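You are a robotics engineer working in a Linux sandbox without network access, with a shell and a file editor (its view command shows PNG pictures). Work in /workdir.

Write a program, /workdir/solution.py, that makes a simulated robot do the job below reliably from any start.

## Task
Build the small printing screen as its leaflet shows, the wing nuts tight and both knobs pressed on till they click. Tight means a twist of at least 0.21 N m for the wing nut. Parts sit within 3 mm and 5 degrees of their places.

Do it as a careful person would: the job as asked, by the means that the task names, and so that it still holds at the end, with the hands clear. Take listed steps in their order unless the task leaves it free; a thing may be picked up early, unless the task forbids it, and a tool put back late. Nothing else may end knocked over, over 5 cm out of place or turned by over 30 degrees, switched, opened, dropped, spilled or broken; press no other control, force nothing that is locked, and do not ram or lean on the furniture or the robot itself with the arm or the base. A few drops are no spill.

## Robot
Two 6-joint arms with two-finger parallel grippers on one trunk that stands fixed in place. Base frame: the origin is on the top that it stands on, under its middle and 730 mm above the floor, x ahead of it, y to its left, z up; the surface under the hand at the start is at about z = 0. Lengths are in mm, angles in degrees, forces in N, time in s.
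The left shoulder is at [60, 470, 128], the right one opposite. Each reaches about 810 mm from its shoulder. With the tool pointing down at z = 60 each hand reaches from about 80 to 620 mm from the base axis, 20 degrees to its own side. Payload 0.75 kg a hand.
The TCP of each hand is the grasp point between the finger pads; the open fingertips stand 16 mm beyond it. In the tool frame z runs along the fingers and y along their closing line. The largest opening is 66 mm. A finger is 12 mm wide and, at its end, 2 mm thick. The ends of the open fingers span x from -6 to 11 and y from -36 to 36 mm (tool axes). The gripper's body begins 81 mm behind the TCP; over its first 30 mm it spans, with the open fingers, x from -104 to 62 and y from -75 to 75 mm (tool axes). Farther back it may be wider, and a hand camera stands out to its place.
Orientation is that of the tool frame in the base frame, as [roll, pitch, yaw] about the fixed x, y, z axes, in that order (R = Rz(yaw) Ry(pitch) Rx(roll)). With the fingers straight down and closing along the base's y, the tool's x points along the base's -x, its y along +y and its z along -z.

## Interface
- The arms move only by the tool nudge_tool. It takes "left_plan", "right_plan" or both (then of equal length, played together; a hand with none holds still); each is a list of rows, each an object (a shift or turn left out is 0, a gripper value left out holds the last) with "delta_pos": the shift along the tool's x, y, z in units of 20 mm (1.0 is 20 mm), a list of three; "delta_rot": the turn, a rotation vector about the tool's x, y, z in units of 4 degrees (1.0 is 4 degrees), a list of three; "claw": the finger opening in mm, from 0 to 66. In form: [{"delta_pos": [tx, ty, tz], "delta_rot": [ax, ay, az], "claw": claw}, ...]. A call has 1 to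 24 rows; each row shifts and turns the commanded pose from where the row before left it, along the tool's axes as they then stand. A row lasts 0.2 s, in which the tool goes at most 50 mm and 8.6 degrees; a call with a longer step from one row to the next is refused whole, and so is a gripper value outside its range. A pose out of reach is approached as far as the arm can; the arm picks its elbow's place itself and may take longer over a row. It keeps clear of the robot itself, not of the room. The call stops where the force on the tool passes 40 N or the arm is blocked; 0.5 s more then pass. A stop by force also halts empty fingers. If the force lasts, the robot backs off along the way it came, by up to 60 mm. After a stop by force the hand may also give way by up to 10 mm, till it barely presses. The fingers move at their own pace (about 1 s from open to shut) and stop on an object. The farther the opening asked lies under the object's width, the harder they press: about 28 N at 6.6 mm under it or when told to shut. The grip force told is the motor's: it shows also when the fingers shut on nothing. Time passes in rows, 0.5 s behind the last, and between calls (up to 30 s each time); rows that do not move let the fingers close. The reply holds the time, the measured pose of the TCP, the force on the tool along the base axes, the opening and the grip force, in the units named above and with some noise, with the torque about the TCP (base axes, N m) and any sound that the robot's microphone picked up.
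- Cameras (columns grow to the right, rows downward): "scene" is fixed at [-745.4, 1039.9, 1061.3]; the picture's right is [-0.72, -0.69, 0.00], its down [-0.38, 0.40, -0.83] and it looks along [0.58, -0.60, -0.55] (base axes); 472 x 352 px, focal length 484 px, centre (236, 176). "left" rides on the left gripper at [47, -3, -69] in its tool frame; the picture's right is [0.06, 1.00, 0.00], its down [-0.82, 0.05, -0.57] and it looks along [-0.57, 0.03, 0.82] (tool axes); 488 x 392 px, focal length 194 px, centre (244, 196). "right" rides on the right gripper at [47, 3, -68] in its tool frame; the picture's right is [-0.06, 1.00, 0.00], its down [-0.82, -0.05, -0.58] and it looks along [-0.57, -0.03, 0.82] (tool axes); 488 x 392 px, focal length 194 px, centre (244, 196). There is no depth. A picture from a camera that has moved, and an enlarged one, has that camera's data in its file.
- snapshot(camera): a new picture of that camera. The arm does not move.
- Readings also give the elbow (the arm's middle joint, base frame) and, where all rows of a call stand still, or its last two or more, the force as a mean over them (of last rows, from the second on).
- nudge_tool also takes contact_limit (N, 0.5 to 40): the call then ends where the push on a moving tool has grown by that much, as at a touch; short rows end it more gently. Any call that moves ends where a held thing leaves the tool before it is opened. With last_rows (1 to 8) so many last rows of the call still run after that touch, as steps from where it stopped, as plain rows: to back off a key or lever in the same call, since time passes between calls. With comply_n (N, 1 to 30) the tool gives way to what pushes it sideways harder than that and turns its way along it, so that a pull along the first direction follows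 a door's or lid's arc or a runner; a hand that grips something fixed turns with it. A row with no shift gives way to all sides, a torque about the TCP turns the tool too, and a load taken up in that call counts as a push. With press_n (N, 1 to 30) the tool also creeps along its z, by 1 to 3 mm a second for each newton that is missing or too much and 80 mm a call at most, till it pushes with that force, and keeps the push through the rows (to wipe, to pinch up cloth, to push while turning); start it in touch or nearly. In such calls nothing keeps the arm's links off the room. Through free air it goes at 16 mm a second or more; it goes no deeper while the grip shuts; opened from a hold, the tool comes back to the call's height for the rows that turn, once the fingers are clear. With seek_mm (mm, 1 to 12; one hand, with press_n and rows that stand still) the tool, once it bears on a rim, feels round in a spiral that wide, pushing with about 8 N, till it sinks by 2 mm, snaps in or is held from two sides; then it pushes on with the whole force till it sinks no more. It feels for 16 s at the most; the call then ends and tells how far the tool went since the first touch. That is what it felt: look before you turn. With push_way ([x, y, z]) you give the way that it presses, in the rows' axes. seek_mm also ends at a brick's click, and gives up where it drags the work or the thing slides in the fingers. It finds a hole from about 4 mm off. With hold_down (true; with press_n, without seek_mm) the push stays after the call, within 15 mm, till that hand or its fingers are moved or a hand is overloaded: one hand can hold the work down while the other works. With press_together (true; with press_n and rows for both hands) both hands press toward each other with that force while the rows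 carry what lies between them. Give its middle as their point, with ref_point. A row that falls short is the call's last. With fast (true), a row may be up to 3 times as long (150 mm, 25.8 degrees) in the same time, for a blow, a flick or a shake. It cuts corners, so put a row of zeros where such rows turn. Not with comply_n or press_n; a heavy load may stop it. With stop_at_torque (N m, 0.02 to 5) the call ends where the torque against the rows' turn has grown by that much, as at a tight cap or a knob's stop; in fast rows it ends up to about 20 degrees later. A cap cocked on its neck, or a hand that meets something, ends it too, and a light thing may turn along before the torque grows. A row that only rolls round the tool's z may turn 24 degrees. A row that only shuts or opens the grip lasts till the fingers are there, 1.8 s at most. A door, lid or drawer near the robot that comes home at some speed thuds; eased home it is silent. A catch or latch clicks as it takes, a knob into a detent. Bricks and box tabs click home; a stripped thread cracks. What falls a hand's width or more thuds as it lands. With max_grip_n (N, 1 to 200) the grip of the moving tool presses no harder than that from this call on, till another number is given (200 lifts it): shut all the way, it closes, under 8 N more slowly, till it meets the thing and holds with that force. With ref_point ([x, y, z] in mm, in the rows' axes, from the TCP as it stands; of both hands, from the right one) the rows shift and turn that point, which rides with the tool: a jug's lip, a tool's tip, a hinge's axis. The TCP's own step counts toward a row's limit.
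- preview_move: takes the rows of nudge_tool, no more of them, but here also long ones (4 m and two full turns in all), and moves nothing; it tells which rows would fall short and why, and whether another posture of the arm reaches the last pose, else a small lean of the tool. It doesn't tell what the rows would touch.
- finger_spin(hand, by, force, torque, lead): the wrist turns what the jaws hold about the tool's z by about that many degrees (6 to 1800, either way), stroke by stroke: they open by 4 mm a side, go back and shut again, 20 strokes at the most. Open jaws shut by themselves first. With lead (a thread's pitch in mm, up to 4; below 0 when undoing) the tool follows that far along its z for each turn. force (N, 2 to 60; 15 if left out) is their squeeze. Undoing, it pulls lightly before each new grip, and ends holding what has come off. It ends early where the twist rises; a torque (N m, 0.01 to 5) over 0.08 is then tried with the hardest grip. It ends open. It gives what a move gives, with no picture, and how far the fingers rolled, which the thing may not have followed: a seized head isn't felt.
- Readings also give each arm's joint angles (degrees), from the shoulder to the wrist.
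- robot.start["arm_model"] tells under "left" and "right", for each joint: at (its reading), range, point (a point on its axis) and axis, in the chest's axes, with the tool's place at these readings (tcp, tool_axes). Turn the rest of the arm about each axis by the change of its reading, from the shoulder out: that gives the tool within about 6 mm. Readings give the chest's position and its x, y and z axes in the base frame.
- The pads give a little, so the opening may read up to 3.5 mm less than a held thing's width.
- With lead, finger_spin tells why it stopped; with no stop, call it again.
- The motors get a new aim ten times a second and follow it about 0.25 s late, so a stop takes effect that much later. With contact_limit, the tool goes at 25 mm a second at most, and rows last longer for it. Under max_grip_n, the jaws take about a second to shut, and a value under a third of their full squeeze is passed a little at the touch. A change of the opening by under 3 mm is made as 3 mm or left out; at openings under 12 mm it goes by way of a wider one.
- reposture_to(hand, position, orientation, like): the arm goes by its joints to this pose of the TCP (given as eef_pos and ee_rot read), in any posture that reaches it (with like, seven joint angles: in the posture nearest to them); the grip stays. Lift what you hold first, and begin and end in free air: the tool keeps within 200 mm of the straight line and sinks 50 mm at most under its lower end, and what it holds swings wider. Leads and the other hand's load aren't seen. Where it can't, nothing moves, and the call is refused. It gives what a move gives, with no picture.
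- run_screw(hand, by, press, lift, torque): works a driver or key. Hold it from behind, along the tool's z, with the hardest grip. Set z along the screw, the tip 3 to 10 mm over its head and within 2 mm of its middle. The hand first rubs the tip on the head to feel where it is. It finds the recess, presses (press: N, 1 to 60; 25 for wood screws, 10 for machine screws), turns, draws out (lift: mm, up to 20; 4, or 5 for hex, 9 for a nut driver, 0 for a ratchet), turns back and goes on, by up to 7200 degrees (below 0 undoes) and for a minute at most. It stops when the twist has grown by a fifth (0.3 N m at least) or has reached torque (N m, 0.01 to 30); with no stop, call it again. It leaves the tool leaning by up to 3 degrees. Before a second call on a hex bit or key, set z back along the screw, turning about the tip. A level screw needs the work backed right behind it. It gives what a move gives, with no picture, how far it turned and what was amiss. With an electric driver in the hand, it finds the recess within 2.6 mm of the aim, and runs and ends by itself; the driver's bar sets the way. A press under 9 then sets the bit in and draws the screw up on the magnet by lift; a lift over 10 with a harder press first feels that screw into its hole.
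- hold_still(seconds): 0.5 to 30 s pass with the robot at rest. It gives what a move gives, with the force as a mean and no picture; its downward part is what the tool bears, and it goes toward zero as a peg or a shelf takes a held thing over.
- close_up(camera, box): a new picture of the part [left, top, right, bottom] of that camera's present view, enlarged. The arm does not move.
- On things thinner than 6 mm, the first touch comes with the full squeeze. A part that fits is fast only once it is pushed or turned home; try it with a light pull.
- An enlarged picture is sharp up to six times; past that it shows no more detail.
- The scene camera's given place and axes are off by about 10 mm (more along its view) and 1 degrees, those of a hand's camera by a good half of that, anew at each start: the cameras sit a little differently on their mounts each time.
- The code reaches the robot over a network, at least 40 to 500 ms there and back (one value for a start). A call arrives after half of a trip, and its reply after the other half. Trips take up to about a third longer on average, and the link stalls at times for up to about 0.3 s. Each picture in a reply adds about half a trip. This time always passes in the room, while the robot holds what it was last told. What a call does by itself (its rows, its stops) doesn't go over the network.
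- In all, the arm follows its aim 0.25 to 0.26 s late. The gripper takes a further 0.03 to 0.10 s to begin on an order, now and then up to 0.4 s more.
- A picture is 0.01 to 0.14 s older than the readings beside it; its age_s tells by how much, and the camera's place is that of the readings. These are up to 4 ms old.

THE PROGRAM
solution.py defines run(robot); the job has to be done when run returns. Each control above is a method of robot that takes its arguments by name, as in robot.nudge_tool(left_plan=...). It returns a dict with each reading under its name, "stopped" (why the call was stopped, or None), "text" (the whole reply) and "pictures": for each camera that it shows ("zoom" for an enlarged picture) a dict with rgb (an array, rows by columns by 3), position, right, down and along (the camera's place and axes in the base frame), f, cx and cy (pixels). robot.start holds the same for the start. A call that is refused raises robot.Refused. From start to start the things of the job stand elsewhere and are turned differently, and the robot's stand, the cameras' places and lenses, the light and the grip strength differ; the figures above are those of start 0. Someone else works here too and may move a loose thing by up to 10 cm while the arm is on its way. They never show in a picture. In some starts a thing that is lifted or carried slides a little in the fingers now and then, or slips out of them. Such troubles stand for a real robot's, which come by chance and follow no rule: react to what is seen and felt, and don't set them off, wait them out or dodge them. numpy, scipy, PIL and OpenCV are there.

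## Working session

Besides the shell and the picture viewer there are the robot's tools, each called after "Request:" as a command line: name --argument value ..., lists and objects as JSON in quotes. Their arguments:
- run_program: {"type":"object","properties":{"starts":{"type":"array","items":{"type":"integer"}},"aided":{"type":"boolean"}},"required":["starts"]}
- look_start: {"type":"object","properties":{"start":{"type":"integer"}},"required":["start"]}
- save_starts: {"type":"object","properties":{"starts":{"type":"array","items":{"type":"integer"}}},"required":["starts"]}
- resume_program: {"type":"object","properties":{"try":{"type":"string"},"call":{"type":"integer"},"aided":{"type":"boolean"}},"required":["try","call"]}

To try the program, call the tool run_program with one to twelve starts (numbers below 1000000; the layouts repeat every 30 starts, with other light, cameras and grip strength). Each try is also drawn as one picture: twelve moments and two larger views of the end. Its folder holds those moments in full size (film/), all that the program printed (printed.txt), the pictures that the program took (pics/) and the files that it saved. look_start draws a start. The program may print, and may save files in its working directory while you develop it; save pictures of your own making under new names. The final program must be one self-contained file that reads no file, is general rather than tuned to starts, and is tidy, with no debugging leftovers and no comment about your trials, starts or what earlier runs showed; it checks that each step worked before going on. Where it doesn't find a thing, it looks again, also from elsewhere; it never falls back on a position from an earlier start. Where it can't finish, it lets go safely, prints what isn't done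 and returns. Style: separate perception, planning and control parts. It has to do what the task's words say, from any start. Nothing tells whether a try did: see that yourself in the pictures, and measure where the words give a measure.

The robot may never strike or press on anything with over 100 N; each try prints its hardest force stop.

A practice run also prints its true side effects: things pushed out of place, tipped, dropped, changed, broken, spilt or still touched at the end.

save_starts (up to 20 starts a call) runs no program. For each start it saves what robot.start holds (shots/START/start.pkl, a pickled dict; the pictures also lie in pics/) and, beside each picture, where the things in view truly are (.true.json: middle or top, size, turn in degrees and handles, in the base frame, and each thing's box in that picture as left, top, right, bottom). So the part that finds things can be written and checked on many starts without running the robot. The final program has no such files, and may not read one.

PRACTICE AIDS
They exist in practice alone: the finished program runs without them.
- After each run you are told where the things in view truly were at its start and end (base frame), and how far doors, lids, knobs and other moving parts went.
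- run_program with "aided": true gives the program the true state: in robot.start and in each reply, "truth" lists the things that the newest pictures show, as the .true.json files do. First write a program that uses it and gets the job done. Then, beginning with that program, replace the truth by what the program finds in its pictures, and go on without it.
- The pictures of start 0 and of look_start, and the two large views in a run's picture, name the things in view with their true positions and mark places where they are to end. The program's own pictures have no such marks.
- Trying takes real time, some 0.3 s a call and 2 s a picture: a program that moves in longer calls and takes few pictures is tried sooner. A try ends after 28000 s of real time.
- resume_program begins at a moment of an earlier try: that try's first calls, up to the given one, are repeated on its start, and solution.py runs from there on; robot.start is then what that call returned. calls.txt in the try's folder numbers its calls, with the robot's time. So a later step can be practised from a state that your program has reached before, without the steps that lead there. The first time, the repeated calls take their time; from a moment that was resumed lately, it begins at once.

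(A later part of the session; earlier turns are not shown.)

```bash
cd /workdir; for f in t_bar t_wash t_nut1 t_nut2 t_nut3 t_knob world q ks layouts; do echo "=== $f"; cat dev/$f.py; done
```

```text
=== t_bar
def mount_test(job,H,kind,part,seat):
    sc=job.scene; arm=H.arm
    goals=[(0,sc.seat_pose(kind,seat)@t) for t in turns_of(kind)]
    tr=best_transfer(job.room,H.side,part,usable_grips(sc,job.room,H.side,part),goals)
    note('transfer',tr.cost,tr.grip.lean); S=inverse(sc.panel)@tr.goal
    H.take(part,tr.grip); H.aim(S); H.line_up(S)
    def st(t): note(t,pose_error(arm.tool@H.held,sc.panel@S),arm.aim-arm.q-arm.slack(arm.q)[0])
    arm.dip(H.height_over(S)-PIN_HEIGHT[kind]+4); st('dip')
    if H.height_over(S)<PIN_HEIGHT[kind]-2.2:
        arm.line(sc.panel@S@inverse(H.held),5); st('down')
        arm.dip(1.5); st('seated')
    H.let_go(); part.seat=seat; part.pose=sc.panel@S
    H.check_pose(part); H.measure_panel([arm.look()])
def run(robot):
    job=restored(); sc=job.scene
    L,R=[Hand(job.arms[s],sc) for s in ('left','right')]
    for seat,part in enumerate(sc.loose(LONG_BAR)): mount_test(job,L,LONG_BAR,part,seat)
    job.park(L.arm); checkpoint(job,'long')
    seat=int(np.argmin([sc.seat_pose(SHORT_BAR,k)[1,3] for k in (0,1)]))
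    mount_test(job,R,SHORT_BAR,sc.loose(SHORT_BAR)[1],seat); job.park(R.arm); checkpoint(job,'short')
=== t_wash
def run(robot):
    job=restored(); sc=job.scene
    L,R=[Hand(job.arms[s],sc) for s in ('left','right')]
    sc.move_panel(flat_pose(*sc.panel[:2,3],yaw_of(sc.panel)))
    for p in sc.mounted(): p.pose=sc.seat_pose(p.kind,p.seat)@max(turns_of(p.kind),key=lambda t:(sc.seat_pose(p.kind,p.seat)@t)[:3,0]@p.pose[:3,0])
    seats=np.argsort([sc.seat_pose(WASHER,k)[1,3] for k in range(4)])[:2]
    H=L; arm=H.arm
    for seat in seats:
        part=sc.loose(WASHER)[0]
        note(H.inspect(part))
        goals=[(0,sc.seat_pose(WASHER,seat)@t) for t in turns_of(WASHER)]
        tr=best_transfer(job.room,H.side,part,usable_grips(sc,job.room,H.side,part),goals)
        note('transfer',tr.cost,tr.grip.lean,tr.goal[:3,3]); S=inverse(sc.panel)@tr.goal
        H.take(part,tr.grip); H.aim(S); H.line_up(S)
        def st(t): note(t,pose_error(arm.tool@H.held,sc.panel@S),arm.aim-arm.q-arm.slack(arm.q)[0])
        arm.dip(H.height_over(S)-3.5); st('dip')
        H.let_go(); part.seat=int(seat); part.pose=sc.panel@S
        H.check_pose(part); H.measure_panel([arm.look()])
    job.park(arm); checkpoint(job,'wash')
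=== t_nut1
def run(robot):
    job=restored(); sc=job.scene
    H=Hand(job.arms['right'],sc); arm=H.arm
    spots=[(330,-330),(260,-270),(400,-330)]
    for part,spot in zip(sorted(sc.loose(NUT),key=lambda p:radius_of('right',p.middle))[:3],spots):
        spot=part.middle[:2]
        goals=[]
        for yaw,res in itertools.product(range(0,360,30),(0,10,20,28)):
            G=pose(rot_z(yaw)@rot_x(res)); G[:3,3]=(*spot,7*np.sin(np.radians(res)))
            goals.append((res*.7,G))
        tr=best_transfer(job.room,H.side,part,usable_grips(sc,job.room,H.side,part),goals)
        if not tr: note('no transfer'); continue
        note('transfer',tr.cost,tr.grip.lean,tilt_of(tr.goal),tilt_of(tr.grip.tool_for(tr.goal)))
        H.take(part,tr.grip)
        H.measure_hold([arm.look_closely(H.around(arm.tool@H.held,NUT,5))])
        tool=tr.goal@inverse(H.held)
        H.travel(shift(z=8)@tool); arm.settle(shift(z=8)@tool,2,1.5,3,5,2)
        H.measure_hold([arm.look_closely(H.around(arm.tool@H.held,NUT,5))])
        arm.dip(pose_error(arm.tool,tool)[2]+1); note('down',pose_error(arm.tool,tool))
        H.measure_hold([arm.look_closely(H.around(arm.tool@H.held,NUT,5))])
        H.let_go(); part.pose=flat_pose(*part.pose[:2,3],yaw_of(part.pose))
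        H.inspect(part)
    checkpoint(job,'stood')
=== t_nut2
def run(robot):
    job=restored(); sc=job.scene
    H=Hand(job.arms['right'],sc); arm=H.arm
    part=[p for p in sc.loose(NUT) if p.upright][0]; seat=[p.seat for p in sc.mounted(WASHER)][1]
    part.pose=flat_pose(*part.pose[:2,3],yaw_of(part.pose))
    grip=[g for g in usable_grips(sc,job.room,H.side,part) if g[1].lean==0][0][1]
    goals=[sc.seat_pose(NUT,seat)@t for t in turns_of(NUT)]
    goal=min(goals,key=lambda G:abs(solve_joints(H.side,grip.tool_for(G))[5]+140)); S=inverse(sc.panel)@goal
    H.take(part,grip); H.aim(S); H.line_up(S,6)
    def st(t): note(t,arm.tool[:3,3]-(sc.panel@S)[:3,3],arm.tool[:2,2]*57.3,arm.q[5],arm.aim-arm.q-arm.slack(arm.q)[0],'Mz',arm.reply['right_moment'][2],arm.reply['right_contact_force'],arm.gap,arm.sounds)
    arm.dip(H.height_over(S)-PIN_HEIGHT[NUT]+1); st('dip')
    arm.dip(0,0); arm.send([arm.q+arm.slack(arm.q)[0]+(0,.5*arm.slack(arm.q)[1][1],0,0,0,0)]); st('eased')
    arm.roll(90-arm.q[5],15); st('first')
    job.H,job.S,job.part=H,S,part
    for k in range(14):
        part.pose=flat_pose(*(arm.tool@H.held)[:2,3],yaw_of(arm.tool@H.held),(arm.tool@H.held)[2,3])
        arm.send([arm.q+arm.slack(arm.q)[0]]); arm.set_grip(44); arm.roll(-180)
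        H.check_pose(part); part.pose=flat_pose(*part.pose[:2,3],yaw_of(part.pose),part.pose[2,3])
        tool=tool_pose(part.pose[:3,3]+(0,0,18.5),yaw_of(arm.tool)+180+wrap(yaw_of(part.pose)+90-yaw_of(arm.tool),180))
        note('settle',pose_error(tool,arm.tool),arm.settle(tool,1.0,1.5,1.5,4,3),part.pose[:3,3])
        if k==7: checkpoint(job,'k7')
        arm.set_grip(0); H.held=inverse(arm.tool)@part.pose
        s=arm.roll(180,15,stop_at_torque=.25); st('roll %s'%s)
        if s: break
    checkpoint(job,'spun')
    arm.take(robot.hold_still(seconds=.5)); st('still')
    keep('end',arm.look())
=== t_nut3
def run(robot):
    job=restored(); sc=job.scene; H,S,part=job.H,job.S,job.part; arm=H.arm
    def st(t): note(t,arm.tool[:3,3]-part.pose[:3,3],arm.q[5],'lag',(arm.aim-arm.q)[5],'Mz',arm.reply['right_moment'][2],arm.gap,arm.sounds)
    part.pose=flat_pose(*(arm.tool@H.held)[:2,3],yaw_of(arm.tool@H.held),(arm.tool@H.held)[2,3])
    arm.set_grip(44); arm.line(shift(z=15)@arm.tool); arm.sync(); arm.roll(-90+20)
    H.check_pose(part); part.pose=flat_pose(*part.pose[:2,3],yaw_of(part.pose),part.pose[2,3]); y0=yaw_of(part.pose)
    tool=tool_pose(part.pose[:3,3]+(0,0,18.5),yaw_of(arm.tool)+180+wrap(y0-15-yaw_of(arm.tool),180))@shift(x=-3.2)
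    arm.line(tool); note('settle',arm.settle(tool,0.8,1.2,1.5,4,4),part.pose[:3,3],y0)
    arm.set_grip(0); st('grip'); keep('boss',arm.look_closely(H.around(part.pose,NUT)))
    for k in range(40):
        arm.roll(3); st('inc')
        if k%5==4:
            p=arm.look_closely(H.around(part.pose,NUT)); f=best_fit([p],NUT.model,[part.pose@pose(rot_z(-a)) for a in (0,8,16)],(.3,.3,20,3,3,1),(3,2,1.5,.8,.4)); part.pose=f.pose; note('yaw',yaw_of(f.pose)-y0,f.quality); keep('boss',p,(NUT.model,f.pose))
        if arm.sounds or arm.reply['right_moment'][2]>1.8: break
    note([k for k in arm.reply if not k.startswith(('left','right','chest'))])
=== t_knob
def run(robot):
    job=restored(); sc=job.scene
    H=Hand(job.arms['right'],sc); arm=H.arm
    part=sc.loose(KNOB)[1]; seat=sc.mounted(SHORT_BAR)[0].seat
    part.pose=flat_pose(*part.pose[:2,3],0)
    goals=[(0,sc.seat_pose(KNOB,seat)@t) for t in turns_of(KNOB)]
    tr=best_transfer(job.room,H.side,part,usable_grips(sc,job.room,H.side,part),goals); S=inverse(sc.panel)@tr.goal
    note('transfer',tr.cost,tr.grip.lean)
    H.take(part,tr.grip); H.aim(S); H.line_up(S,5)
    job.H,job.S,job.part=H,S,part; checkpoint(job,'knob')
    def st(t): note(t,pose_error(arm.tool@H.held,sc.panel@S),arm.aim-arm.q-arm.slack(arm.q)[0],arm.reply['right_contact_force'],arm.gap,arm.sounds,[k for k in arm.reply if not k.startswith(('left','right','chest'))])
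    arm.dip(H.height_over(S)-PIN_HEIGHT[KNOB]+2); st('dip')
    for f in (0,0,3,6,10,14,18,22,26):
        arm.dip(1.5,f); st('dip %d'%f)
        if arm.sounds: break
    arm.send([arm.q+arm.slack(arm.q)[0]])
    H.let_go(); H.check_pose(part); note(pose_error(part.pose,sc.panel@S))
=== world
from layouts import *
KINDS={'long frame bar':LONG_BAR,'short frame bar':SHORT_BAR,'washer':WASHER,'wing nut':NUT,'lifting knob':KNOB}
def world(n):
    sc,room=Scene(),Room(); fixed=np.zeros(GRID.shape[:2],bool); rng=np.random.default_rng(n)
    for t in layout(n):
        c,yaw=t['centre'],t.get('yaw',0); T=flat_pose(c[0],c[1],yaw)
        if t['name']=='stencil panel': sc.panel=T
        elif t['name'] in KINDS:
            k=KINDS[t['name']]
            if k is NUT: T=flat_pose(c[0],c[1],rng.uniform(0,360))@k.stances[1]
            if k is WASHER: T=T@shift(z=17); sc.rest=sc.rest if sc.rest is not None else None
            sc.parts.append(Part(k,T))
        elif t['name']=='washer rest': sc.rest=T
        else:
            fixed|=cells_under(T,t['size'][0]/2,t['size'][1]/2)
    W=sc.loose(WASHER)
    if sc.rest is None and W: sc.rest=pose(W[0].pose[:3,:3],(*np.mean([w.pose[:2,3] for w in W],0),0))
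    fixed|=GRID[...,1]<-585
    fixed|=cells_under(flat_pose(665,30,0),95,210)&(fixed[cells_of((665,30))]==0)
    room.take_limits(fixed)
    sc.elbow_room=distances(fixed|(cells_under(sc.rest,75,55) if sc.rest is not None else False))
    return sc,room
if __name__=='__main__':
    for n in range(30):
        sc,room=world(n)
        o=[(t['name'][:4],*np.round(t['centre'][:2]).astype(int).tolist()) for t in layout(n) if t['name'] in('can','tray')]
        bad=[(p.kind.name,p.middle[:2].round().tolist(),round(yaw_of(p.pose))) for p in sc.parts if not any(usable_grips(sc,room,s,p) for s in SHOULDER)]
        print(n,len(sc.parts),o,bad)
=== q
import sys; sys.path.insert(0,'/workdir/dev')
from dv import *
import zlib,sol
src=open('/workdir/dev/wrap.py').read(); exec(src[:src.index('def note')],sol.__dict__)
def job_of(f): return sol.restored(zlib.decompress(open(f,'rb').read()) and open(f,'rb').read()) if 0 else sol._build(pickle.loads(zlib.decompress(open(f,'rb').read())))
if __name__=='__main__':
    job=job_of('/workdir/runs/029_start0/ck_0529_on.bin'); arm=job.arms['right']
    L=pickle.load(open('/workdir/runs/029_start0/calls.pkl','rb'))
    for k,(n,kw,r) in enumerate(L[:28]):
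        if n=='nudge_tool':
            arm.take(r); print(503+k,len(kw['right_plan']),arm.q,arm.tool[:3,3],arm.tool[:2,2]*57.3)
    print(job.scene.panel[:3,2]*57.3, job.scene.panel[:3,3])
=== ks
import sys,glob,cv2,numpy as np
run=sys.argv[1]; lo=int(sys.argv[2]) if len(sys.argv)>2 else 0; hi=int(sys.argv[3]) if len(sys.argv)>3 else 99999
pat=sys.argv[4] if len(sys.argv)>4 else ''
fs=[f for f in sorted(glob.glob(f'/workdir/runs/{run}*/k_*{pat}*.jpg')) if lo<=int(f.split('/k_')[1][:4])<=hi]
ims=[cv2.resize(cv2.imread(f),(488,392)) for f in fs][:20]; cols=min(len(ims),3 if len(ims)<=6 else 4 if len(ims)<=12 else 5)
S=np.zeros((392*((len(ims)+cols-1)//cols),488*cols,3),np.uint8)
for k,i in enumerate(ims): S[k//cols*392:k//cols*392+392,k%cols*488:k%cols*488+488]=i
s=min(1,1400/S.shape[1]); cv2.imwrite('/workdir/pics/m.png',cv2.resize(S,None,fx=s,fy=s,interpolation=cv2.INTER_AREA)); print(len(fs))
=== layouts
import sys; sys.path.insert(0,'/workdir/dev')
from dv import *
def layout(n):
    T={}
    for f in glob.glob(f'/workdir/shots/{n}/pics/*.true.json'):
        d=json.load(open(f))
        for t in (d if isinstance(d,list) else d['things']):
            if 'centre' in t and 'size' in t: T[t['name'],tuple(t['centre'])]=t
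    return list(T.values())
COL={'stencil panel':(200,120,0),'long frame bar':(0,140,220),'short frame bar':(0,200,120),'washer':(90,90,90),'wing nut':(0,0,255),'lifting knob':(0,0,0),'washer rest':(30,60,130)}
def plan_view(things,k=.25,extra=()):
    im=np.full((int(800*k),int(1400*k),3),255,np.uint8)
    P=lambda x,y:(int((700-y)*k),int((750-x)*k))
    for s,sg in (('left',-1),('right',1)):
        c=SHOULDER[s]; pts=[P(*(c+rot_z(sg*a)@(r,0,0))[:2]) for r,A in ((545,range(-40,76,5)),(200,range(75,-41,-5))) for a in A]
        cv2.polylines(im,[np.array(pts)],True,(200,200,200),1)
    for t in things:
        T=flat_pose(*t['centre'][:2],t.get('yaw',0)); pts=apply(T,flat(rectangle(t['size'][0]/2,t['size'][1]/2),0))
        a=np.array([P(*p[:2]) for p in pts]); c=COL.get(t['name'],(160,160,160))
        cv2.fillPoly(im,[a],c) if t['size'][1]<40 else cv2.polylines(im,[a],True,c,1)
    for poly,c in extra: cv2.polylines(im,[np.array([P(*p[:2]) for p in poly])],True,c,1)
    cv2.rectangle(im,(0,0),im.shape[1::-1],(0,0,0),1)
    return im
if __name__=='__main__':
    ims=[]
    for n in range(30):
        im=plan_view(layout(n)); cv2.putText(im,str(n),(3,14),0,.5,(0,0,0)); ims.append(im)
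    sheet(ims,5)
```

```bash
cd /workdir; cat dev/dv.py; python3 dev/build.py lib; python3 dev/layouts.py; ls runs | tail -40; ls runs/034*
```

```text
import sys,pickle,json,glob,time,os,subprocess
subprocess.run(['python3','/workdir/dev/build.py','lib'])
sys.path.insert(0,'/workdir/dev')
from sol import *
np.set_printoptions(precision=2,suppress=True,linewidth=200)
def load(png):
    d=json.load(open(png[:-4]+'.json')); d['rgb']=cv2.imread(png)[...,::-1]; return d
def draw(pic,items,k=2,blockers=(),gamma=.8,img=None):
    if img is None:
        img=cv2.resize((255*(pic.rgb[...,::-1]/255.)**gamma).astype(np.uint8),None,fx=k,fy=k,interpolation=cv2.INTER_CUBIC)
    for j,(m,T) in enumerate(items):
        X,al,w=edge_samples(pic,m,T,blockers)
        for p in pic.project(apply(T,X)): cv2.circle(img,tuple(int(round((v*k-.5)*16)) for v in p),14,[(0,0,255),(255,0,255),(0,255,255),(255,80,0)][j%4],-1,cv2.LINE_AA,4)
    return img
def sheet(ims,cols,out='/workdir/pics/m.png',scale=1):
    h=max(i.shape[0] for i in ims);w=max(i.shape[1] for i in ims)
    S=np.zeros((h*((len(ims)+cols-1)//cols),w*cols,3),np.uint8)
    for k,i in enumerate(ims): S[k//cols*h:k//cols*h+i.shape[0],k%cols*w:k%cols*w+i.shape[1]]=i
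    cv2.imwrite(out,cv2.resize(S,None,fx=scale,fy=scale,interpolation=cv2.INTER_AREA))
def read_pose(r,s): return pose(Rotation.from_euler('xyz',r[s+'_ee_rot'],degrees=True).as_matrix(),r[s+'_eef_pos'])
def cal_of(L,side):
    c=Calibration(side,np.eye(4),L['cals'][side][0]); c.seen_mount,c.errors=L['cals'][side][1:]; return c
def pic_of(c,d,gap):
    q=c.joints_of_picture(d); T=c.tool(q); p=Picture(d,T@c.mount(),finger_blockers(T,gap)); p.q,p.tool,p.side=q,T,c.side; return p
def survey(folder):
    L=pickle.load(open(folder+'/log.pkl','rb')); C={s:cal_of(L,s) for s in ('left','right')}
    truth={}
    for t in L['truth']:
        if 'centre' in t: truth[t['name'],tuple(t['centre'])]=t
    return [pic_of(C[s],d,g) for s,d,g in L['survey']],list(truth.values()),L
SURVEYS=sorted(glob.glob('/workdir/runs/019_start*'))+['/workdir/runs/018_start0','/workdir/runs/018_start3']
012_start0
012_start7
013_start7
014_start0
014_start1
014_start2
014_start3
015_start0
015_start26
015_start3
016_start0
017_start0
018_start0
018_start26
018_start3
019_start1
019_start14
019_start19
019_start2
019_start25
019_start26
019_start4
019_start7
019_start9
020_start0
020_start20
021_start0
022_start0
023_start0
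024_start0
025_start0
026_start0
027_start0
028_start0
029_start0
030_start0
031_start0
032_start0
033_start0
034_start0
calls.pkl
calls.txt
ck_0521_knob.bin
film
film.png
k_0505_check.jpg
k_0505_check.pkl
k_0517_hold.jpg
k_0517_hold.pkl
k_0517_panel.jpg
k_0517_panel.pkl
k_0535_check.jpg
k_0535_check.pkl
pics
printed.txt
replies.txt
solution.py
```

View /workdir/start0/pics/000_scene.png

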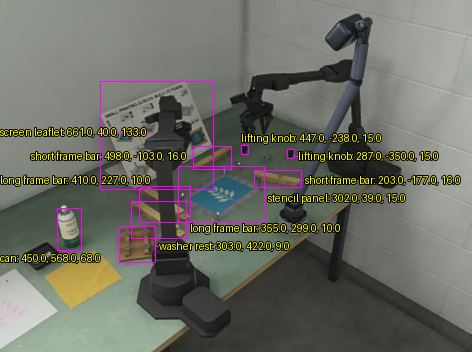

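View /workdir/pics/m.png

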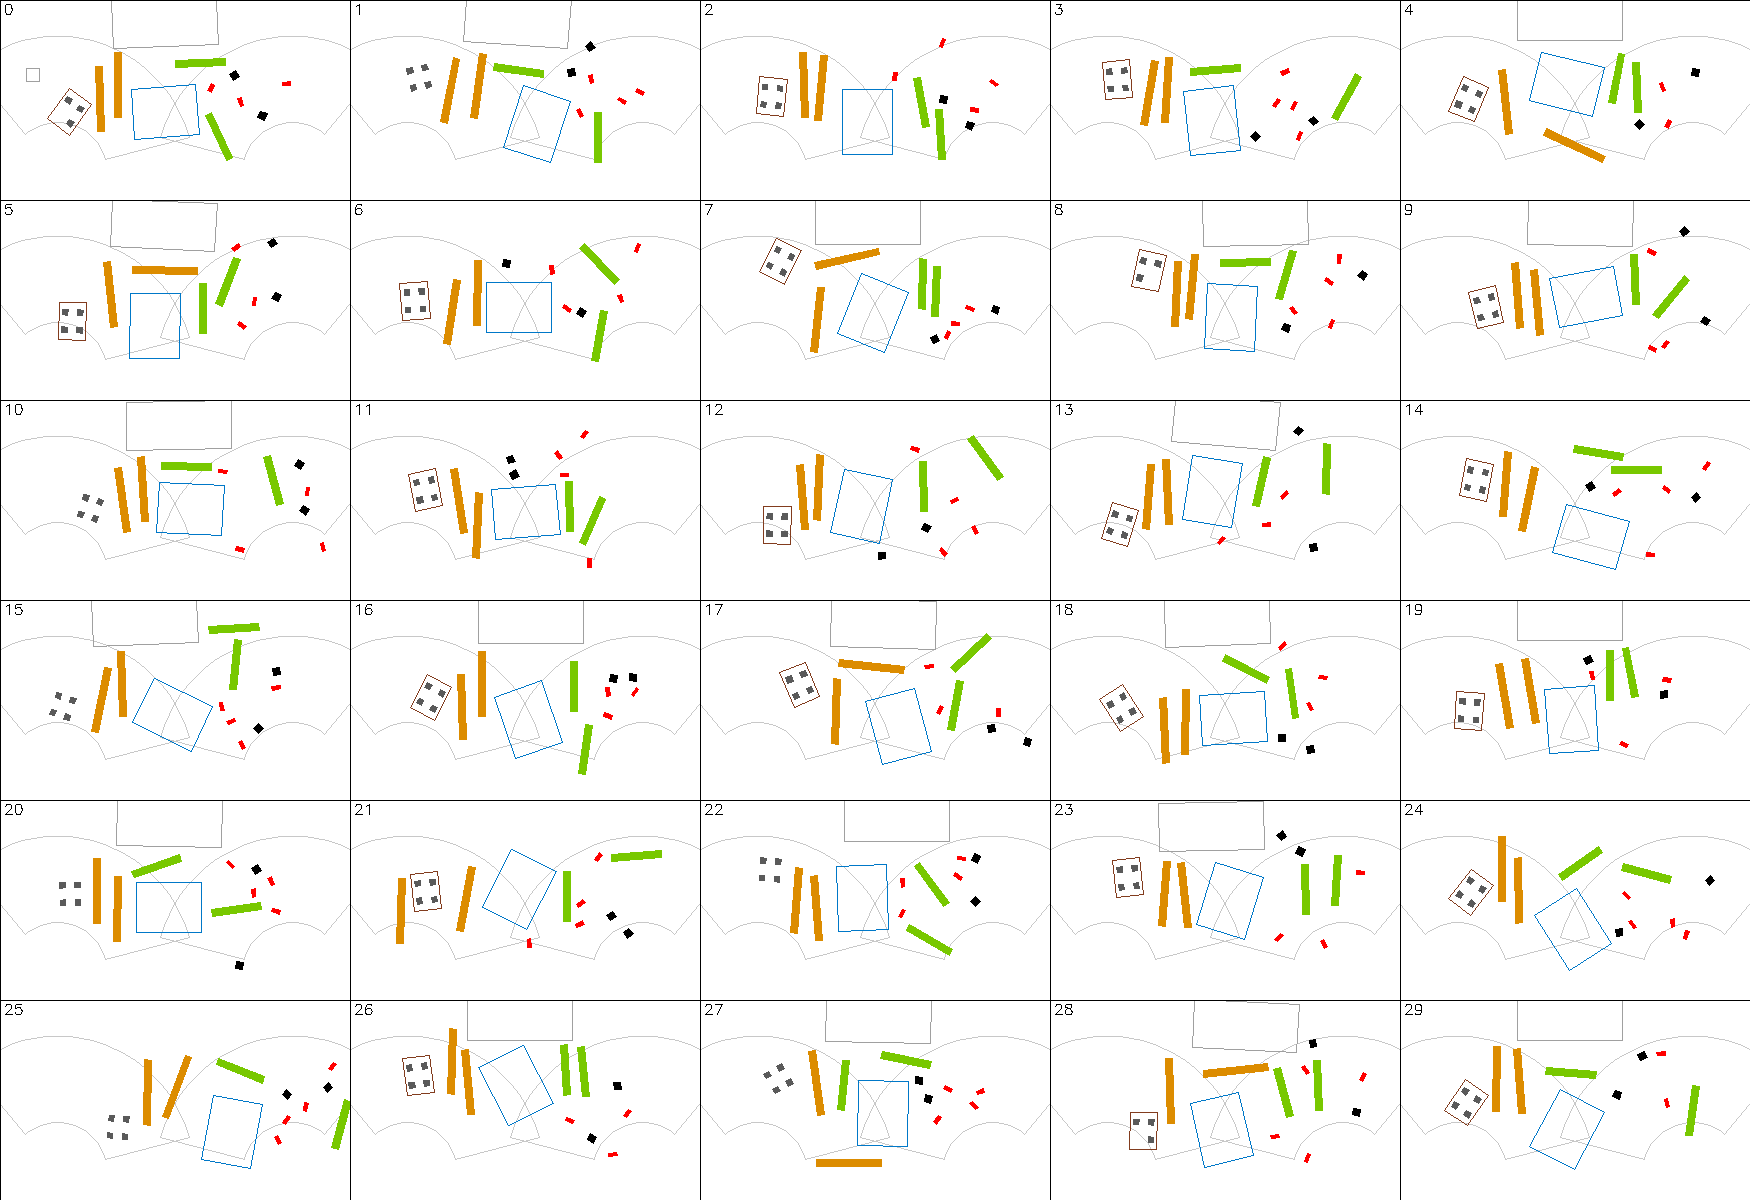

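```bash
cd /workdir; cat runs/034_start0/printed.txt; grep -v '^[0-9]' runs/034_start0/replies.txt | cut -c1-220; ls pics | head -80
```

```text
# transfer 0.31 0
# check knob 0.94 180 [ 0.4  0.1 -0.8  0.1 -0.2  0.9]
# at grip [-0.4  0.1  0.9 -0.1  0.1 -0.1]
# gripped 26.4 27.7 [-1.1  0.7  1.1  0.   0.3  0. ]
# hold 0.85 275 [ 0.7  0.3 -0.5 -0.3 -0.1  2.6]
# panel 0.95 138 [ 0.  -2.2 -0.2  0.1 -0.3  0.1]
# lined up 0.82 [-0.2  0.1 -1.  -0.3  0.1  0.1]
# dip [-0.6 -1.2 10.  -0.1  0.1 -0.1] [-0.   0.9 -0.1 -0.  -0.1  0. ] [-3.4, -2.4, 1.8] 26.4  ['stopped', 'text', 'clock']
# dip 0 [-0.4 -1.   8.2 -0.2  0.2 -0.1] [0.  0.8 0.  0.  0.1 0. ] [-1.8, -0.8, 1.7] 26.4  ['stopped', 'text', 'clock']
# dip 0 [-0.5 -1.4  6.4 -0.3  0.3 -0.1] [ 0.   0.8 -0.   0.   0.1  0. ] [-1.5, -0.3, 2.3] 26.4  ['stopped', 'text', 'clock']
# dip 3 [-0.8 -1.7  3.5 -0.6  0.4  0. ] [-0.   0.9  0.1  0.   0.1  0. ] [0.0, 0.4, 2.1] 26.4  ['stopped', 'text', 'clock']
# dip 6 [-0.9 -2.2  0.6 -0.8  0.5  0. ] [0.  1.1 0.1 0.  0.2 0. ] [-1.0, -0.4, 5.1] 26.4  ['stopped', 'text', 'clock']
# dip 10 [-0.8 -2.1  0.3 -0.7  0.5  0. ] [ 0.   1.6  0.2 -0.   0.2  0.1] [-0.6, -1.6, 13.1] 26.4  ['stopped', 'text', 'clock']
# dip 14 [-0.7 -1.9  0.2 -0.6  0.4  0. ] [ 0.   1.9  0.4 -0.   0.1  0. ] [0.4, 1.3, 15.2] 26.4  ['stopped', 'text', 'clock']
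# dip 18 [-1.  -1.9 -0.7 -0.7  0.4  0.2] [-0.1  2.   0.6  0.1 -0.  -0. ] [-1.8, -1.4, 16.9] 26.4  ['stopped', 'text', 'clock', 'heard']
# dip 22 [-1.  -1.8 -0.7 -0.7  0.3  0.2] [-0.   2.4  0.6  0.   0.1 -0. ] [-1.8, -4.0, 18.2] 26.4  ['stopped', 'text', 'clock']
# dip 26 [-1.  -1.8 -0.8 -0.7  0.3  0.2] [0.  2.6 0.8 0.  0.  0. ] [-0.8, -0.2, 23.2] 26.4  ['stopped', 'text', 'clock']
# check knob 0.94 180 [ 0.9  0.8 -0.3  0.2 -0.1  0.8]
# [-0.  -1.  -0.8 -0.5  0.1  1. ]
m.png
```

```bash
cd /workdir; cp -r src /tmp/src_bak1; python3 - <<'EOF'
import re
def sub(f,a,b,n=1):
    s=open(f).read(); assert a in s,(f,a); open(f,'w').write(s.replace(a,b,n))
f='src/f_paths.py'
sub(f,'''        self.leaflet = (-220.0, 280.0, 550.0)

    def take_limits(self, fixed):
        """Reads the wall's and the leaflet's places from the map of fixed things."""
        x, y = GRID[:, 0, 0], GRID[0, :, 1]
''','''        self.leaflet = (-220.0, 280.0, 550.0)
        self.clutter = np.zeros(GRID.shape[:2], bool)
        self.joint_offsets = {side: np.zeros(6) for side in SHOULDER}

    def take_limits(self, fixed):
        """Reads the places of the wall, the leaflet and other people's things from the map of fixed things."""
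        x, y = GRID[:, 0, 0], GRID[0, :, 1]
        self.clutter = grown(fixed & (y > 300), 10)
''')
sub(f,'''    def clearance(self, side, q):
        T, points, _ = chain(side, q)
        hand = apply(T, self.HAND)
''','''    def over_clutter(self, X):
        return bool(self.clutter[cells_of(X[X[:, 2] < 165])].any())

    def clearance(self, side, q, load=TIP):
        """How far the arm and its load (points in the tool's frame) stay from all that."""
        T, points, _ = chain(side, q)
        hand, load = apply(T, self.HAND), apply(T, load)
''')
sub(f,"X = np.vstack([hand, apply(T, [(0, 0, FINGERTIP)]), points[3] + (40, 0, 0)])","X = np.vstack([hand, load, points[3] + (40, 0, 0)])")
sub(f,'''                   shoulder_back[1] - self.wall - 15)

    def reachable(self, side, tool, margin=7.0):
        q = solve_joints(side, tool)
        return within_limits(q, margin) and self.clearance(side, q) > margin
''','''                   shoulder_back[1] - self.wall - 15, load[:, 1].min() - self.wall, from_trunk(load),
                   np.linalg.norm(load[:, :2] - SHOULDER[side][:2], axis=1).min() - 85)

    def posture(self, side, tool, margin=7.0):
        """The joint angles for a pose that the arm can take freely, else None."""
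        q = solve_joints(side, tool)
        free = q is not None and within_limits(q - self.joint_offsets[side], margin) and self.clearance(side, q) > margin
        return q if free else None

    def reachable(self, side, tool, margin=7.0):
        return self.posture(side, tool, margin) is not None

    def route(self, side, q0, q1, load, step):
        """Joint angles on the clearest of a few ways, straight by the joints or by a folded posture; else None."""
        folded = solve_joints(side, from_shoulder(side, 35, 340, 200))
        first, second = (np.r_[folded[:5], q[5]] for q in (q0, q1))
        offsets, ways = self.joint_offsets[side], []
        needed = min(0, *(self.clearance(side, q + offsets, load) for q in (q0, q1))) - 5
        for stops in ([q0, q1], [q0, first, second, q1]):
            path = [q for a, b in zip(stops, stops[1:]) for q in swing_path(side, a, b, step)]
            if min(self.clearance(side, q + offsets, load) for q in path) > needed:
                ways.append((sum(self.over_clutter(apply(forward(side, q + offsets), load)) for q in path), path))
                if ways[-1][0] == 0:
                    break
        return min(ways, key=lambda way: way[0])[1] if ways else None
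''')
sub(f,'''

def eased(count):''','''
TIP = np.array([(0.0, 0.0, FINGERTIP)])


def eased(count):''')
f='src/g_grips.py'
sub(f,'''    q = solve_joints(side, tool)
    if not (within_limits(q, 4) and room.clearance(side, q) > 4 and room.reachable(side, shift(z=rise) @ tool, 4)):
''','''    q = room.posture(side, tool, 3)
    if q is None or not room.reachable(side, shift(z=rise) @ tool, 3):
''')
sub(f,"def crowding(scene, tool,","def crowding(room, tool,")
sub(f,'''    over_clutter = scene.clutter[cells_of(hand[hand[:, 2] < 165])].any()
    return np.inf if gap < 1 else 2.0 * max(7 - gap, 0) + 25 * over_clutter''','''    return np.inf if gap < 1 else 2.0 * max(7 - gap, 0) + 25 * room.over_clutter(hand)''')
sub('src/g_plan.py',"crowding(self.scene, tool","crowding(self.room, tool")
sub('src/b_parts.py',"self.panel, self.rest, self.clutter, self.elbow_room = None, None, None, None","self.panel, self.rest, self.elbow_room = None, None, None")
sub('src/b_parts.py',"the washers' rest, and maps of the other things on the table.","the washers' rest, and a map of the distance to all other things on the table.")
sub('src/e_stock.py',"    scene.clutter = fixed & (GRID[..., 1] > 300)\n","")
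f='src/h_arm.py'
sub(f,'''        self.part, self.held = None, None
''','')
sub(f,'''        goal = shift(z=15) @ self.read
        turn = Rotation.from_matrix(goal[:3, :3]).as_euler("xyz", degrees=True)
        self.take(self.robot.reposture_to(hand=self.side, position=goal[:3, 3].tolist(), orientation=turn.tolist(),
                                          like=list(self.reply[self.side + "_joint angles"])))
        self.command, self.aim = goal, solve_joints(self.side, goal)
''','''        swung = [forward(self.side, self.q - (0, a, -b, 0, 0, 0)) for a, b in ((2, 0), (6, 4), (12, 8))]
        for goal in [shift(z=15) @ self.read] + swung:
            turn = Rotation.from_matrix(goal[:3, :3]).as_euler("xyz", degrees=True)
            if within_limits(solve_joints(self.side, goal), -3):
                try:
                    self.take(self.robot.reposture_to(hand=self.side, position=goal[:3, 3].tolist(), orientation=turn.tolist(),
                                                      like=list(self.reply[self.side + "_joint angles"])))
                except self.robot.Refused:
                    continue
                self.command, self.aim, self.in_step = goal, solve_joints(self.side, goal), True
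                return
''')
sub(f,'''        self.aim = self.q
''','''        self.aim, self.in_step = self.q, False
''')
sub(f,'''        return reply["stopped"] or ("out of reach" in reply["text"] and "the hand fell short of a pose")
''','''        stopped = reply["stopped"] or ("out of reach" in reply["text"] and "the hand fell short of a pose")
        if stopped:
            self.aim = self.q + self.slack(self.q)[0]
            self.command, self.in_step = forward(self.side, self.aim), False
        return stopped
''')
sub(f,'''            self.command, self.aim = batch[-1][1:]
            if stopped:
                self.command, self.aim = self.read, self.q
                raise Blocked(stopped)
''','''            if stopped:
                raise Blocked(stopped)
            self.command, self.aim = batch[-1][1:]
''')
sub(f,'''    def swing(self, goal, step=40.0, rest=0, claw=None):
        """A move round the shoulder, for long ways at a safe height."""
        path = swing_path(self.side, self.q, self.joints(goal), step)
        ends = min(self.room.clearance(self.side, q) for q in (self.q, path[-1]))
        if min(self.room.clearance(self.side, q) for q in path) < min(ends, 0) - 5:
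            raise Blocked("no clear way to a pose")
        self.follow(path, rest, claw)

    def lift_to(self, z, step=15.0):
        tool = self.tool
        if tool[2, 3] < z - 3:
            self.line(shift(z=z - tool[2, 3]) @ tool, step)
''','''    def swing(self, goal, step=40.0, rest=0, claw=None, load=TIP):
        """A move round the shoulder, for long ways at a safe height."""
        path = self.room.route(self.side, self.q, self.joints(goal), load, step)
        if path is None:
            raise Blocked("no clear way to a pose")
        self.follow(path, rest, claw)

    def above(self, tool, rise):
        """The pose this much higher: straight above, or swung up by the shoulder where that is out of reach."""
        straight = shift(z=rise) @ tool
        if within_limits(self.calibration.joints(straight), 1):
            return straight
        return self.swung_up(tool, rise)

    def swung_up(self, tool, rise):
        q = self.joints(tool)
        q[1] += rise / jacobian(self.side, q)[2, 1]
        return self.calibration.tool(q)
''')
sub(f,'''        self.aim = self.aim + (0, 0, 0, 0, 0, angle)
        self.command = self.command @ pose(rot_z(angle))
        return stopped

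    def set_grip(self, opening, force=200.0):
        stopped = self.play([{"claw": float(opening)}, {}], max_grip_n=force)
        if stopped:
            self.command, self.aim = self.read, self.q
        return self.gap
''','''        if not stopped:
            self.aim = self.aim + (0, 0, 0, 0, 0, angle)
            self.command = self.command @ pose(rot_z(angle))
        return stopped

    def relax(self):
        """Takes the push off all joints."""
        self.send([self.q + self.slack(self.q)[0]])

    def wiggle(self, reach, rounds=2):
        """Circles the tool by the base and the wrist, and keeps the shoulder's push."""
        middle, half = self.slack(self.q)
        used = np.eye(6)[[0, 4]]
        sway = used * (half + reach / np.maximum(np.linalg.norm(jacobian(self.side, self.q)[:2], axis=0), 1))
        centre = np.where(used.any(0), self.q + middle, self.aim)
        angles = np.radians(np.arange(1, 8 * rounds + 1) * 45)
        self.send([centre + np.array([np.sin(a), np.cos(a)]) @ sway for a in angles] + [centre], rest=1)

    def set_grip(self, opening):
        self.play([{"claw": float(opening)}, {}])
        return self.gap

    @property
    def torque(self):
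        """The torque (N m) about the upright axis that resists a clockwise turn."""
        return self.reply[self.side + "_moment"][2]
''')
sub(f,'''        if not within_limits(q):
            raise Blocked("a pose is out of reach")''','''        if not within_limits(q, -3):
            raise Blocked("a pose is out of reach")''')
EOF
python3 - <<'EOF'
import pickle
S=pickle.load(open('/workdir/shots/0/start.pkl','rb'))
for j in S['arm_model']['left']['joints'] if 'joints' in S['arm_model']['left'] else S['arm_model']['left'].items(): print(j)
EOF
grep -h -m3 "stop" runs/03[0-3]*/replies.txt | cut -c1-420 | head -8; grep -v '^[0-9]' runs/033*/replies.txt | cut -c1-160 | head -50
```

```text
('at', [41.59, 10.81, 0.0, 80.35, 0.06, 89.7, 41.34])
('range', [[-175.0, 175.0], [-104.0, 70.0], [0.0, 0.0], [2.0, 178.0], [-175.0, 175.0], [-105.0, 126.0], [-175.0, 175.0]])
('point', [[60.0, 470.0, -48.0], [60.0, 470.0, 0.0], [60.0, 470.0, 0.0], [145.8, 393.8, 283.5], [295.4, 261.1, 279.5], [370.2, 194.7, 277.5], [368.9, 195.7, 172.7]])
('axis', [[0.0, 0.0, -1.0], [0.6638, 0.7479, 0.0], [0.0, 0.0, 0.0], [0.6638, 0.7479, 0.0], [-0.7478, 0.6636, 0.0203], [0.6638, 0.7479, -0.0011], [0.012, -0.0091, 0.9999]])
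('slides', [False, False, False, False, False, False, False])
('tcp', [367.9, 196.5, 77.7])
('tool_axes', [[-0.9999, 0.0035, 0.0112], [0.0036, 1.0, 0.0091], [-0.0112, 0.0091, -0.9999]])
533 finge r t=660.3 n=0 {'by': 720, 'force': 15, 'torque': 0.3, 'lead': 1.0} p=[401.9, -68.3, 54.7] F=[1.2, 0.7, 0.9] M=[-0.16, -0.03, -0.03] gap=2.1 28.3 ['fingers rolled: 553.0', 'strokes: 5', 'stopped: the grip shut on nothing']
# ['clock: 660.3', 'fingers rolled: 553.0', 'strokes: 5', 'stopped: the grip shut on nothing'] ['stopped', 'text', 'clock', 'fingers rolled', 'strokes', 'pictures']
535 finge r t=676.4 n=0 {'by': 720, 'force': 15, 'torque': 0.3, 'lead': 1.0} p=[400.3, -66.7, 52.5] F=[-2.1, -3.5, 0.1] M=[0.14, -0.14, -0.04] gap=0.0 21.9 ['fingers rolled: 78.0', 'strokes: 2', 'stopped: the grip shut on nothing']
540 nudge r t=606.2 n=12 {'stop_at_torque': 0.25} p=[399.4, -66.3, 49.2] F=[-2.2, -2.6, -0.7] M=[0.08, -0.22, 0.08] gap=31.6 27.6 
547 nudge r t=617.1 n=12 {'stop_at_torque': 0.25} p=[400.1, -65.1, 46.7] F=[-1.7, -1.3, 1.6] M=[-0.04, 0.02, 0.04] gap=31.8 27.8 
556 nudge r t=630.0 n=12 {'stop_at_torque': 0.25} p=[401.7, -63.1, 45.7] F=[0.6, 1.2, 1.3] M=[-0.08, 0.04, 0.06] gap=31.8 27.7 
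599 nudge r t=693.3 n=18 {'stop_at_torque': 0.12} p=[408.8, -60.5, 45.8] F=[-2.6, -4.0, 0.5] M=[0.32, -0.17, 0.0] gap=31.6 28.8 
608 nudge r t=707.5 n=18 {'stop_at_torque': 0.12} p=[409.5, -61.4, 42.1] F=[2.1, 1.5, -0.1] M=[-0.11, 0.15, 0.06] gap=30.3 28.2 
# check wing nut 0.83 287 [ 0.5  1.   0.2 -0.6 -0.1  0.9]
# settle 0.34 [412.8 -62.8  25.2] 14.37
# grip [-1.9  0.3 19.8] -126.49 lag 0.12 Mz -0.02 12.3 
# inc [-2.1  0.4 19.8] -123.72 lag 0.36 Mz -0.01 12.2 
# inc [-2.1  0.5 19.8] -121.28 lag 0.92 Mz 0.1 12.2 
# inc [-2.1  0.5 19.8] -118.58 lag 1.21 Mz 0.12 12.2 
# inc [-2.1  0.5 19.9] -115.97 lag 1.61 Mz 0.18 12.2 
# inc [-2.1  0.5 19.9] -112.99 lag 1.63 Mz 0.2 12.2 
# yaw -9.46 0.45
# inc [-2.3 -0.5 20.7] -110.19 lag 1.83 Mz 0.21 12.2 
# inc [-2.2 -0.5 20.7] -107.05 lag 1.69 Mz 0.23 12.2 
# inc [-2.2 -0.5 20.7] -103.85 lag 1.48 Mz 0.26 12.3 
# inc [-2.3 -0.5 20.7] -101.3 lag 1.93 Mz 0.25 12.4 
# inc [-2.3 -0.5 20.7] -98.29 lag 1.93 Mz 0.28 12.4 
# yaw -10.44 0.87
# inc [-2.6 -0.1 19.8] -95.45 lag 2.08 Mz 0.28 12.4 
# inc [-2.6 -0.1 19.8] -92.79 lag 2.42 Mz 0.33 12.6 
# inc [-2.6 -0.1 19.9] -89.69 lag 2.33 Mz 0.37 12.6 
# inc [-2.7 -0.1 19.8] -86.88 lag 2.52 Mz 0.4 12.6 
# inc [-2.7 -0.1 19.8] -84.13 lag 2.77 Mz 0.4 12.6 
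# yaw -22.6 0.9
# inc [-2.5  0.5 19.6] -81.44 lag 3.08 Mz 0.42 12.8 
# inc [-2.6  0.5 19.6] -78.78 lag 3.41 Mz 0.5 12.8 
# inc [-2.6  0.5 19.6] -75.68 lag 3.32 Mz 0.49 12.8 
# inc [-2.6  0.6 19.7] -72.88 lag 3.51 Mz 0.53 12.8 
# inc [-2.8  0.7 19.7] -70.17 lag 3.8 Mz 0.54 12.8 
# yaw -36.08 0.9
# inc [-2.2  1.5 19.8] -64.58 lag 1.22 Mz 0.07 12.8 
# inc [-2.3  1.3 19.7] -61.69 lag 1.33 Mz 0.2 12.8 
# inc [-2.3  1.3 19.7] -58.59 lag 1.23 Mz 0.14 12.8 
# inc [-2.4  1.3 19.7] -55.69 lag 1.33 Mz 0.18 12.8 
# inc [-2.4  1.4 19.8] -52.59 lag 1.23 Mz 0.21 12.8 
# yaw -54.52 0.9
# inc [-1.6  1.2 19.6] -49.59 lag 1.23 Mz 0.17 12.6 
# inc [-1.5  1.2 19.6] -46.6 lag 1.24 Mz 0.13 12.6 
# inc [-1.5  1.3 19.6] -43.7 lag 1.33 Mz 0.13 12.6 
# inc [-1.5  1.5 19.6] -40.69 lag 1.33 Mz 0.16 12.6 
# inc [-1.5  1.5 19.6] -37.6 lag 1.24 Mz 0.16 12.6 
# yaw -69.72 0.89
# inc [-0.9  2.2 19.6] -34.47 lag 1.11 Mz 0.11 12.6 
# inc [-1.3  2.5 19.6] -31.39 lag 1.03 Mz 0.15 12.6 
# inc [-1.3  2.6 19.6] -28.44 lag 1.08 Mz 0.12 12.6 
# inc [-4.   4.6 19.6] -26.69 lag 2.32 Mz 0.33 12.6 
# inc [-5.1  5.2 19.6] -23.67 lag 2.31 Mz 0.35 12.6 
# yaw -72.23 0.25
# inc [-4.7  6.9 19.2] -20.69 lag 2.33 Mz 0.34 12.8 
# inc [-4.7  7.  19.3] -17.19 lag 1.83 Mz 0.27 12.8 
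# inc [-4.9  7.1 19.3] -14.17 lag 1.81 Mz 0.3 12.8 
# inc [-5.   7.2 19.3] -11.57 lag 2.21 Mz 0.31 12.8 
# inc [-5.2  7.5 19.2] -9.16 lag 2.8 Mz 0.47 12.8 
```

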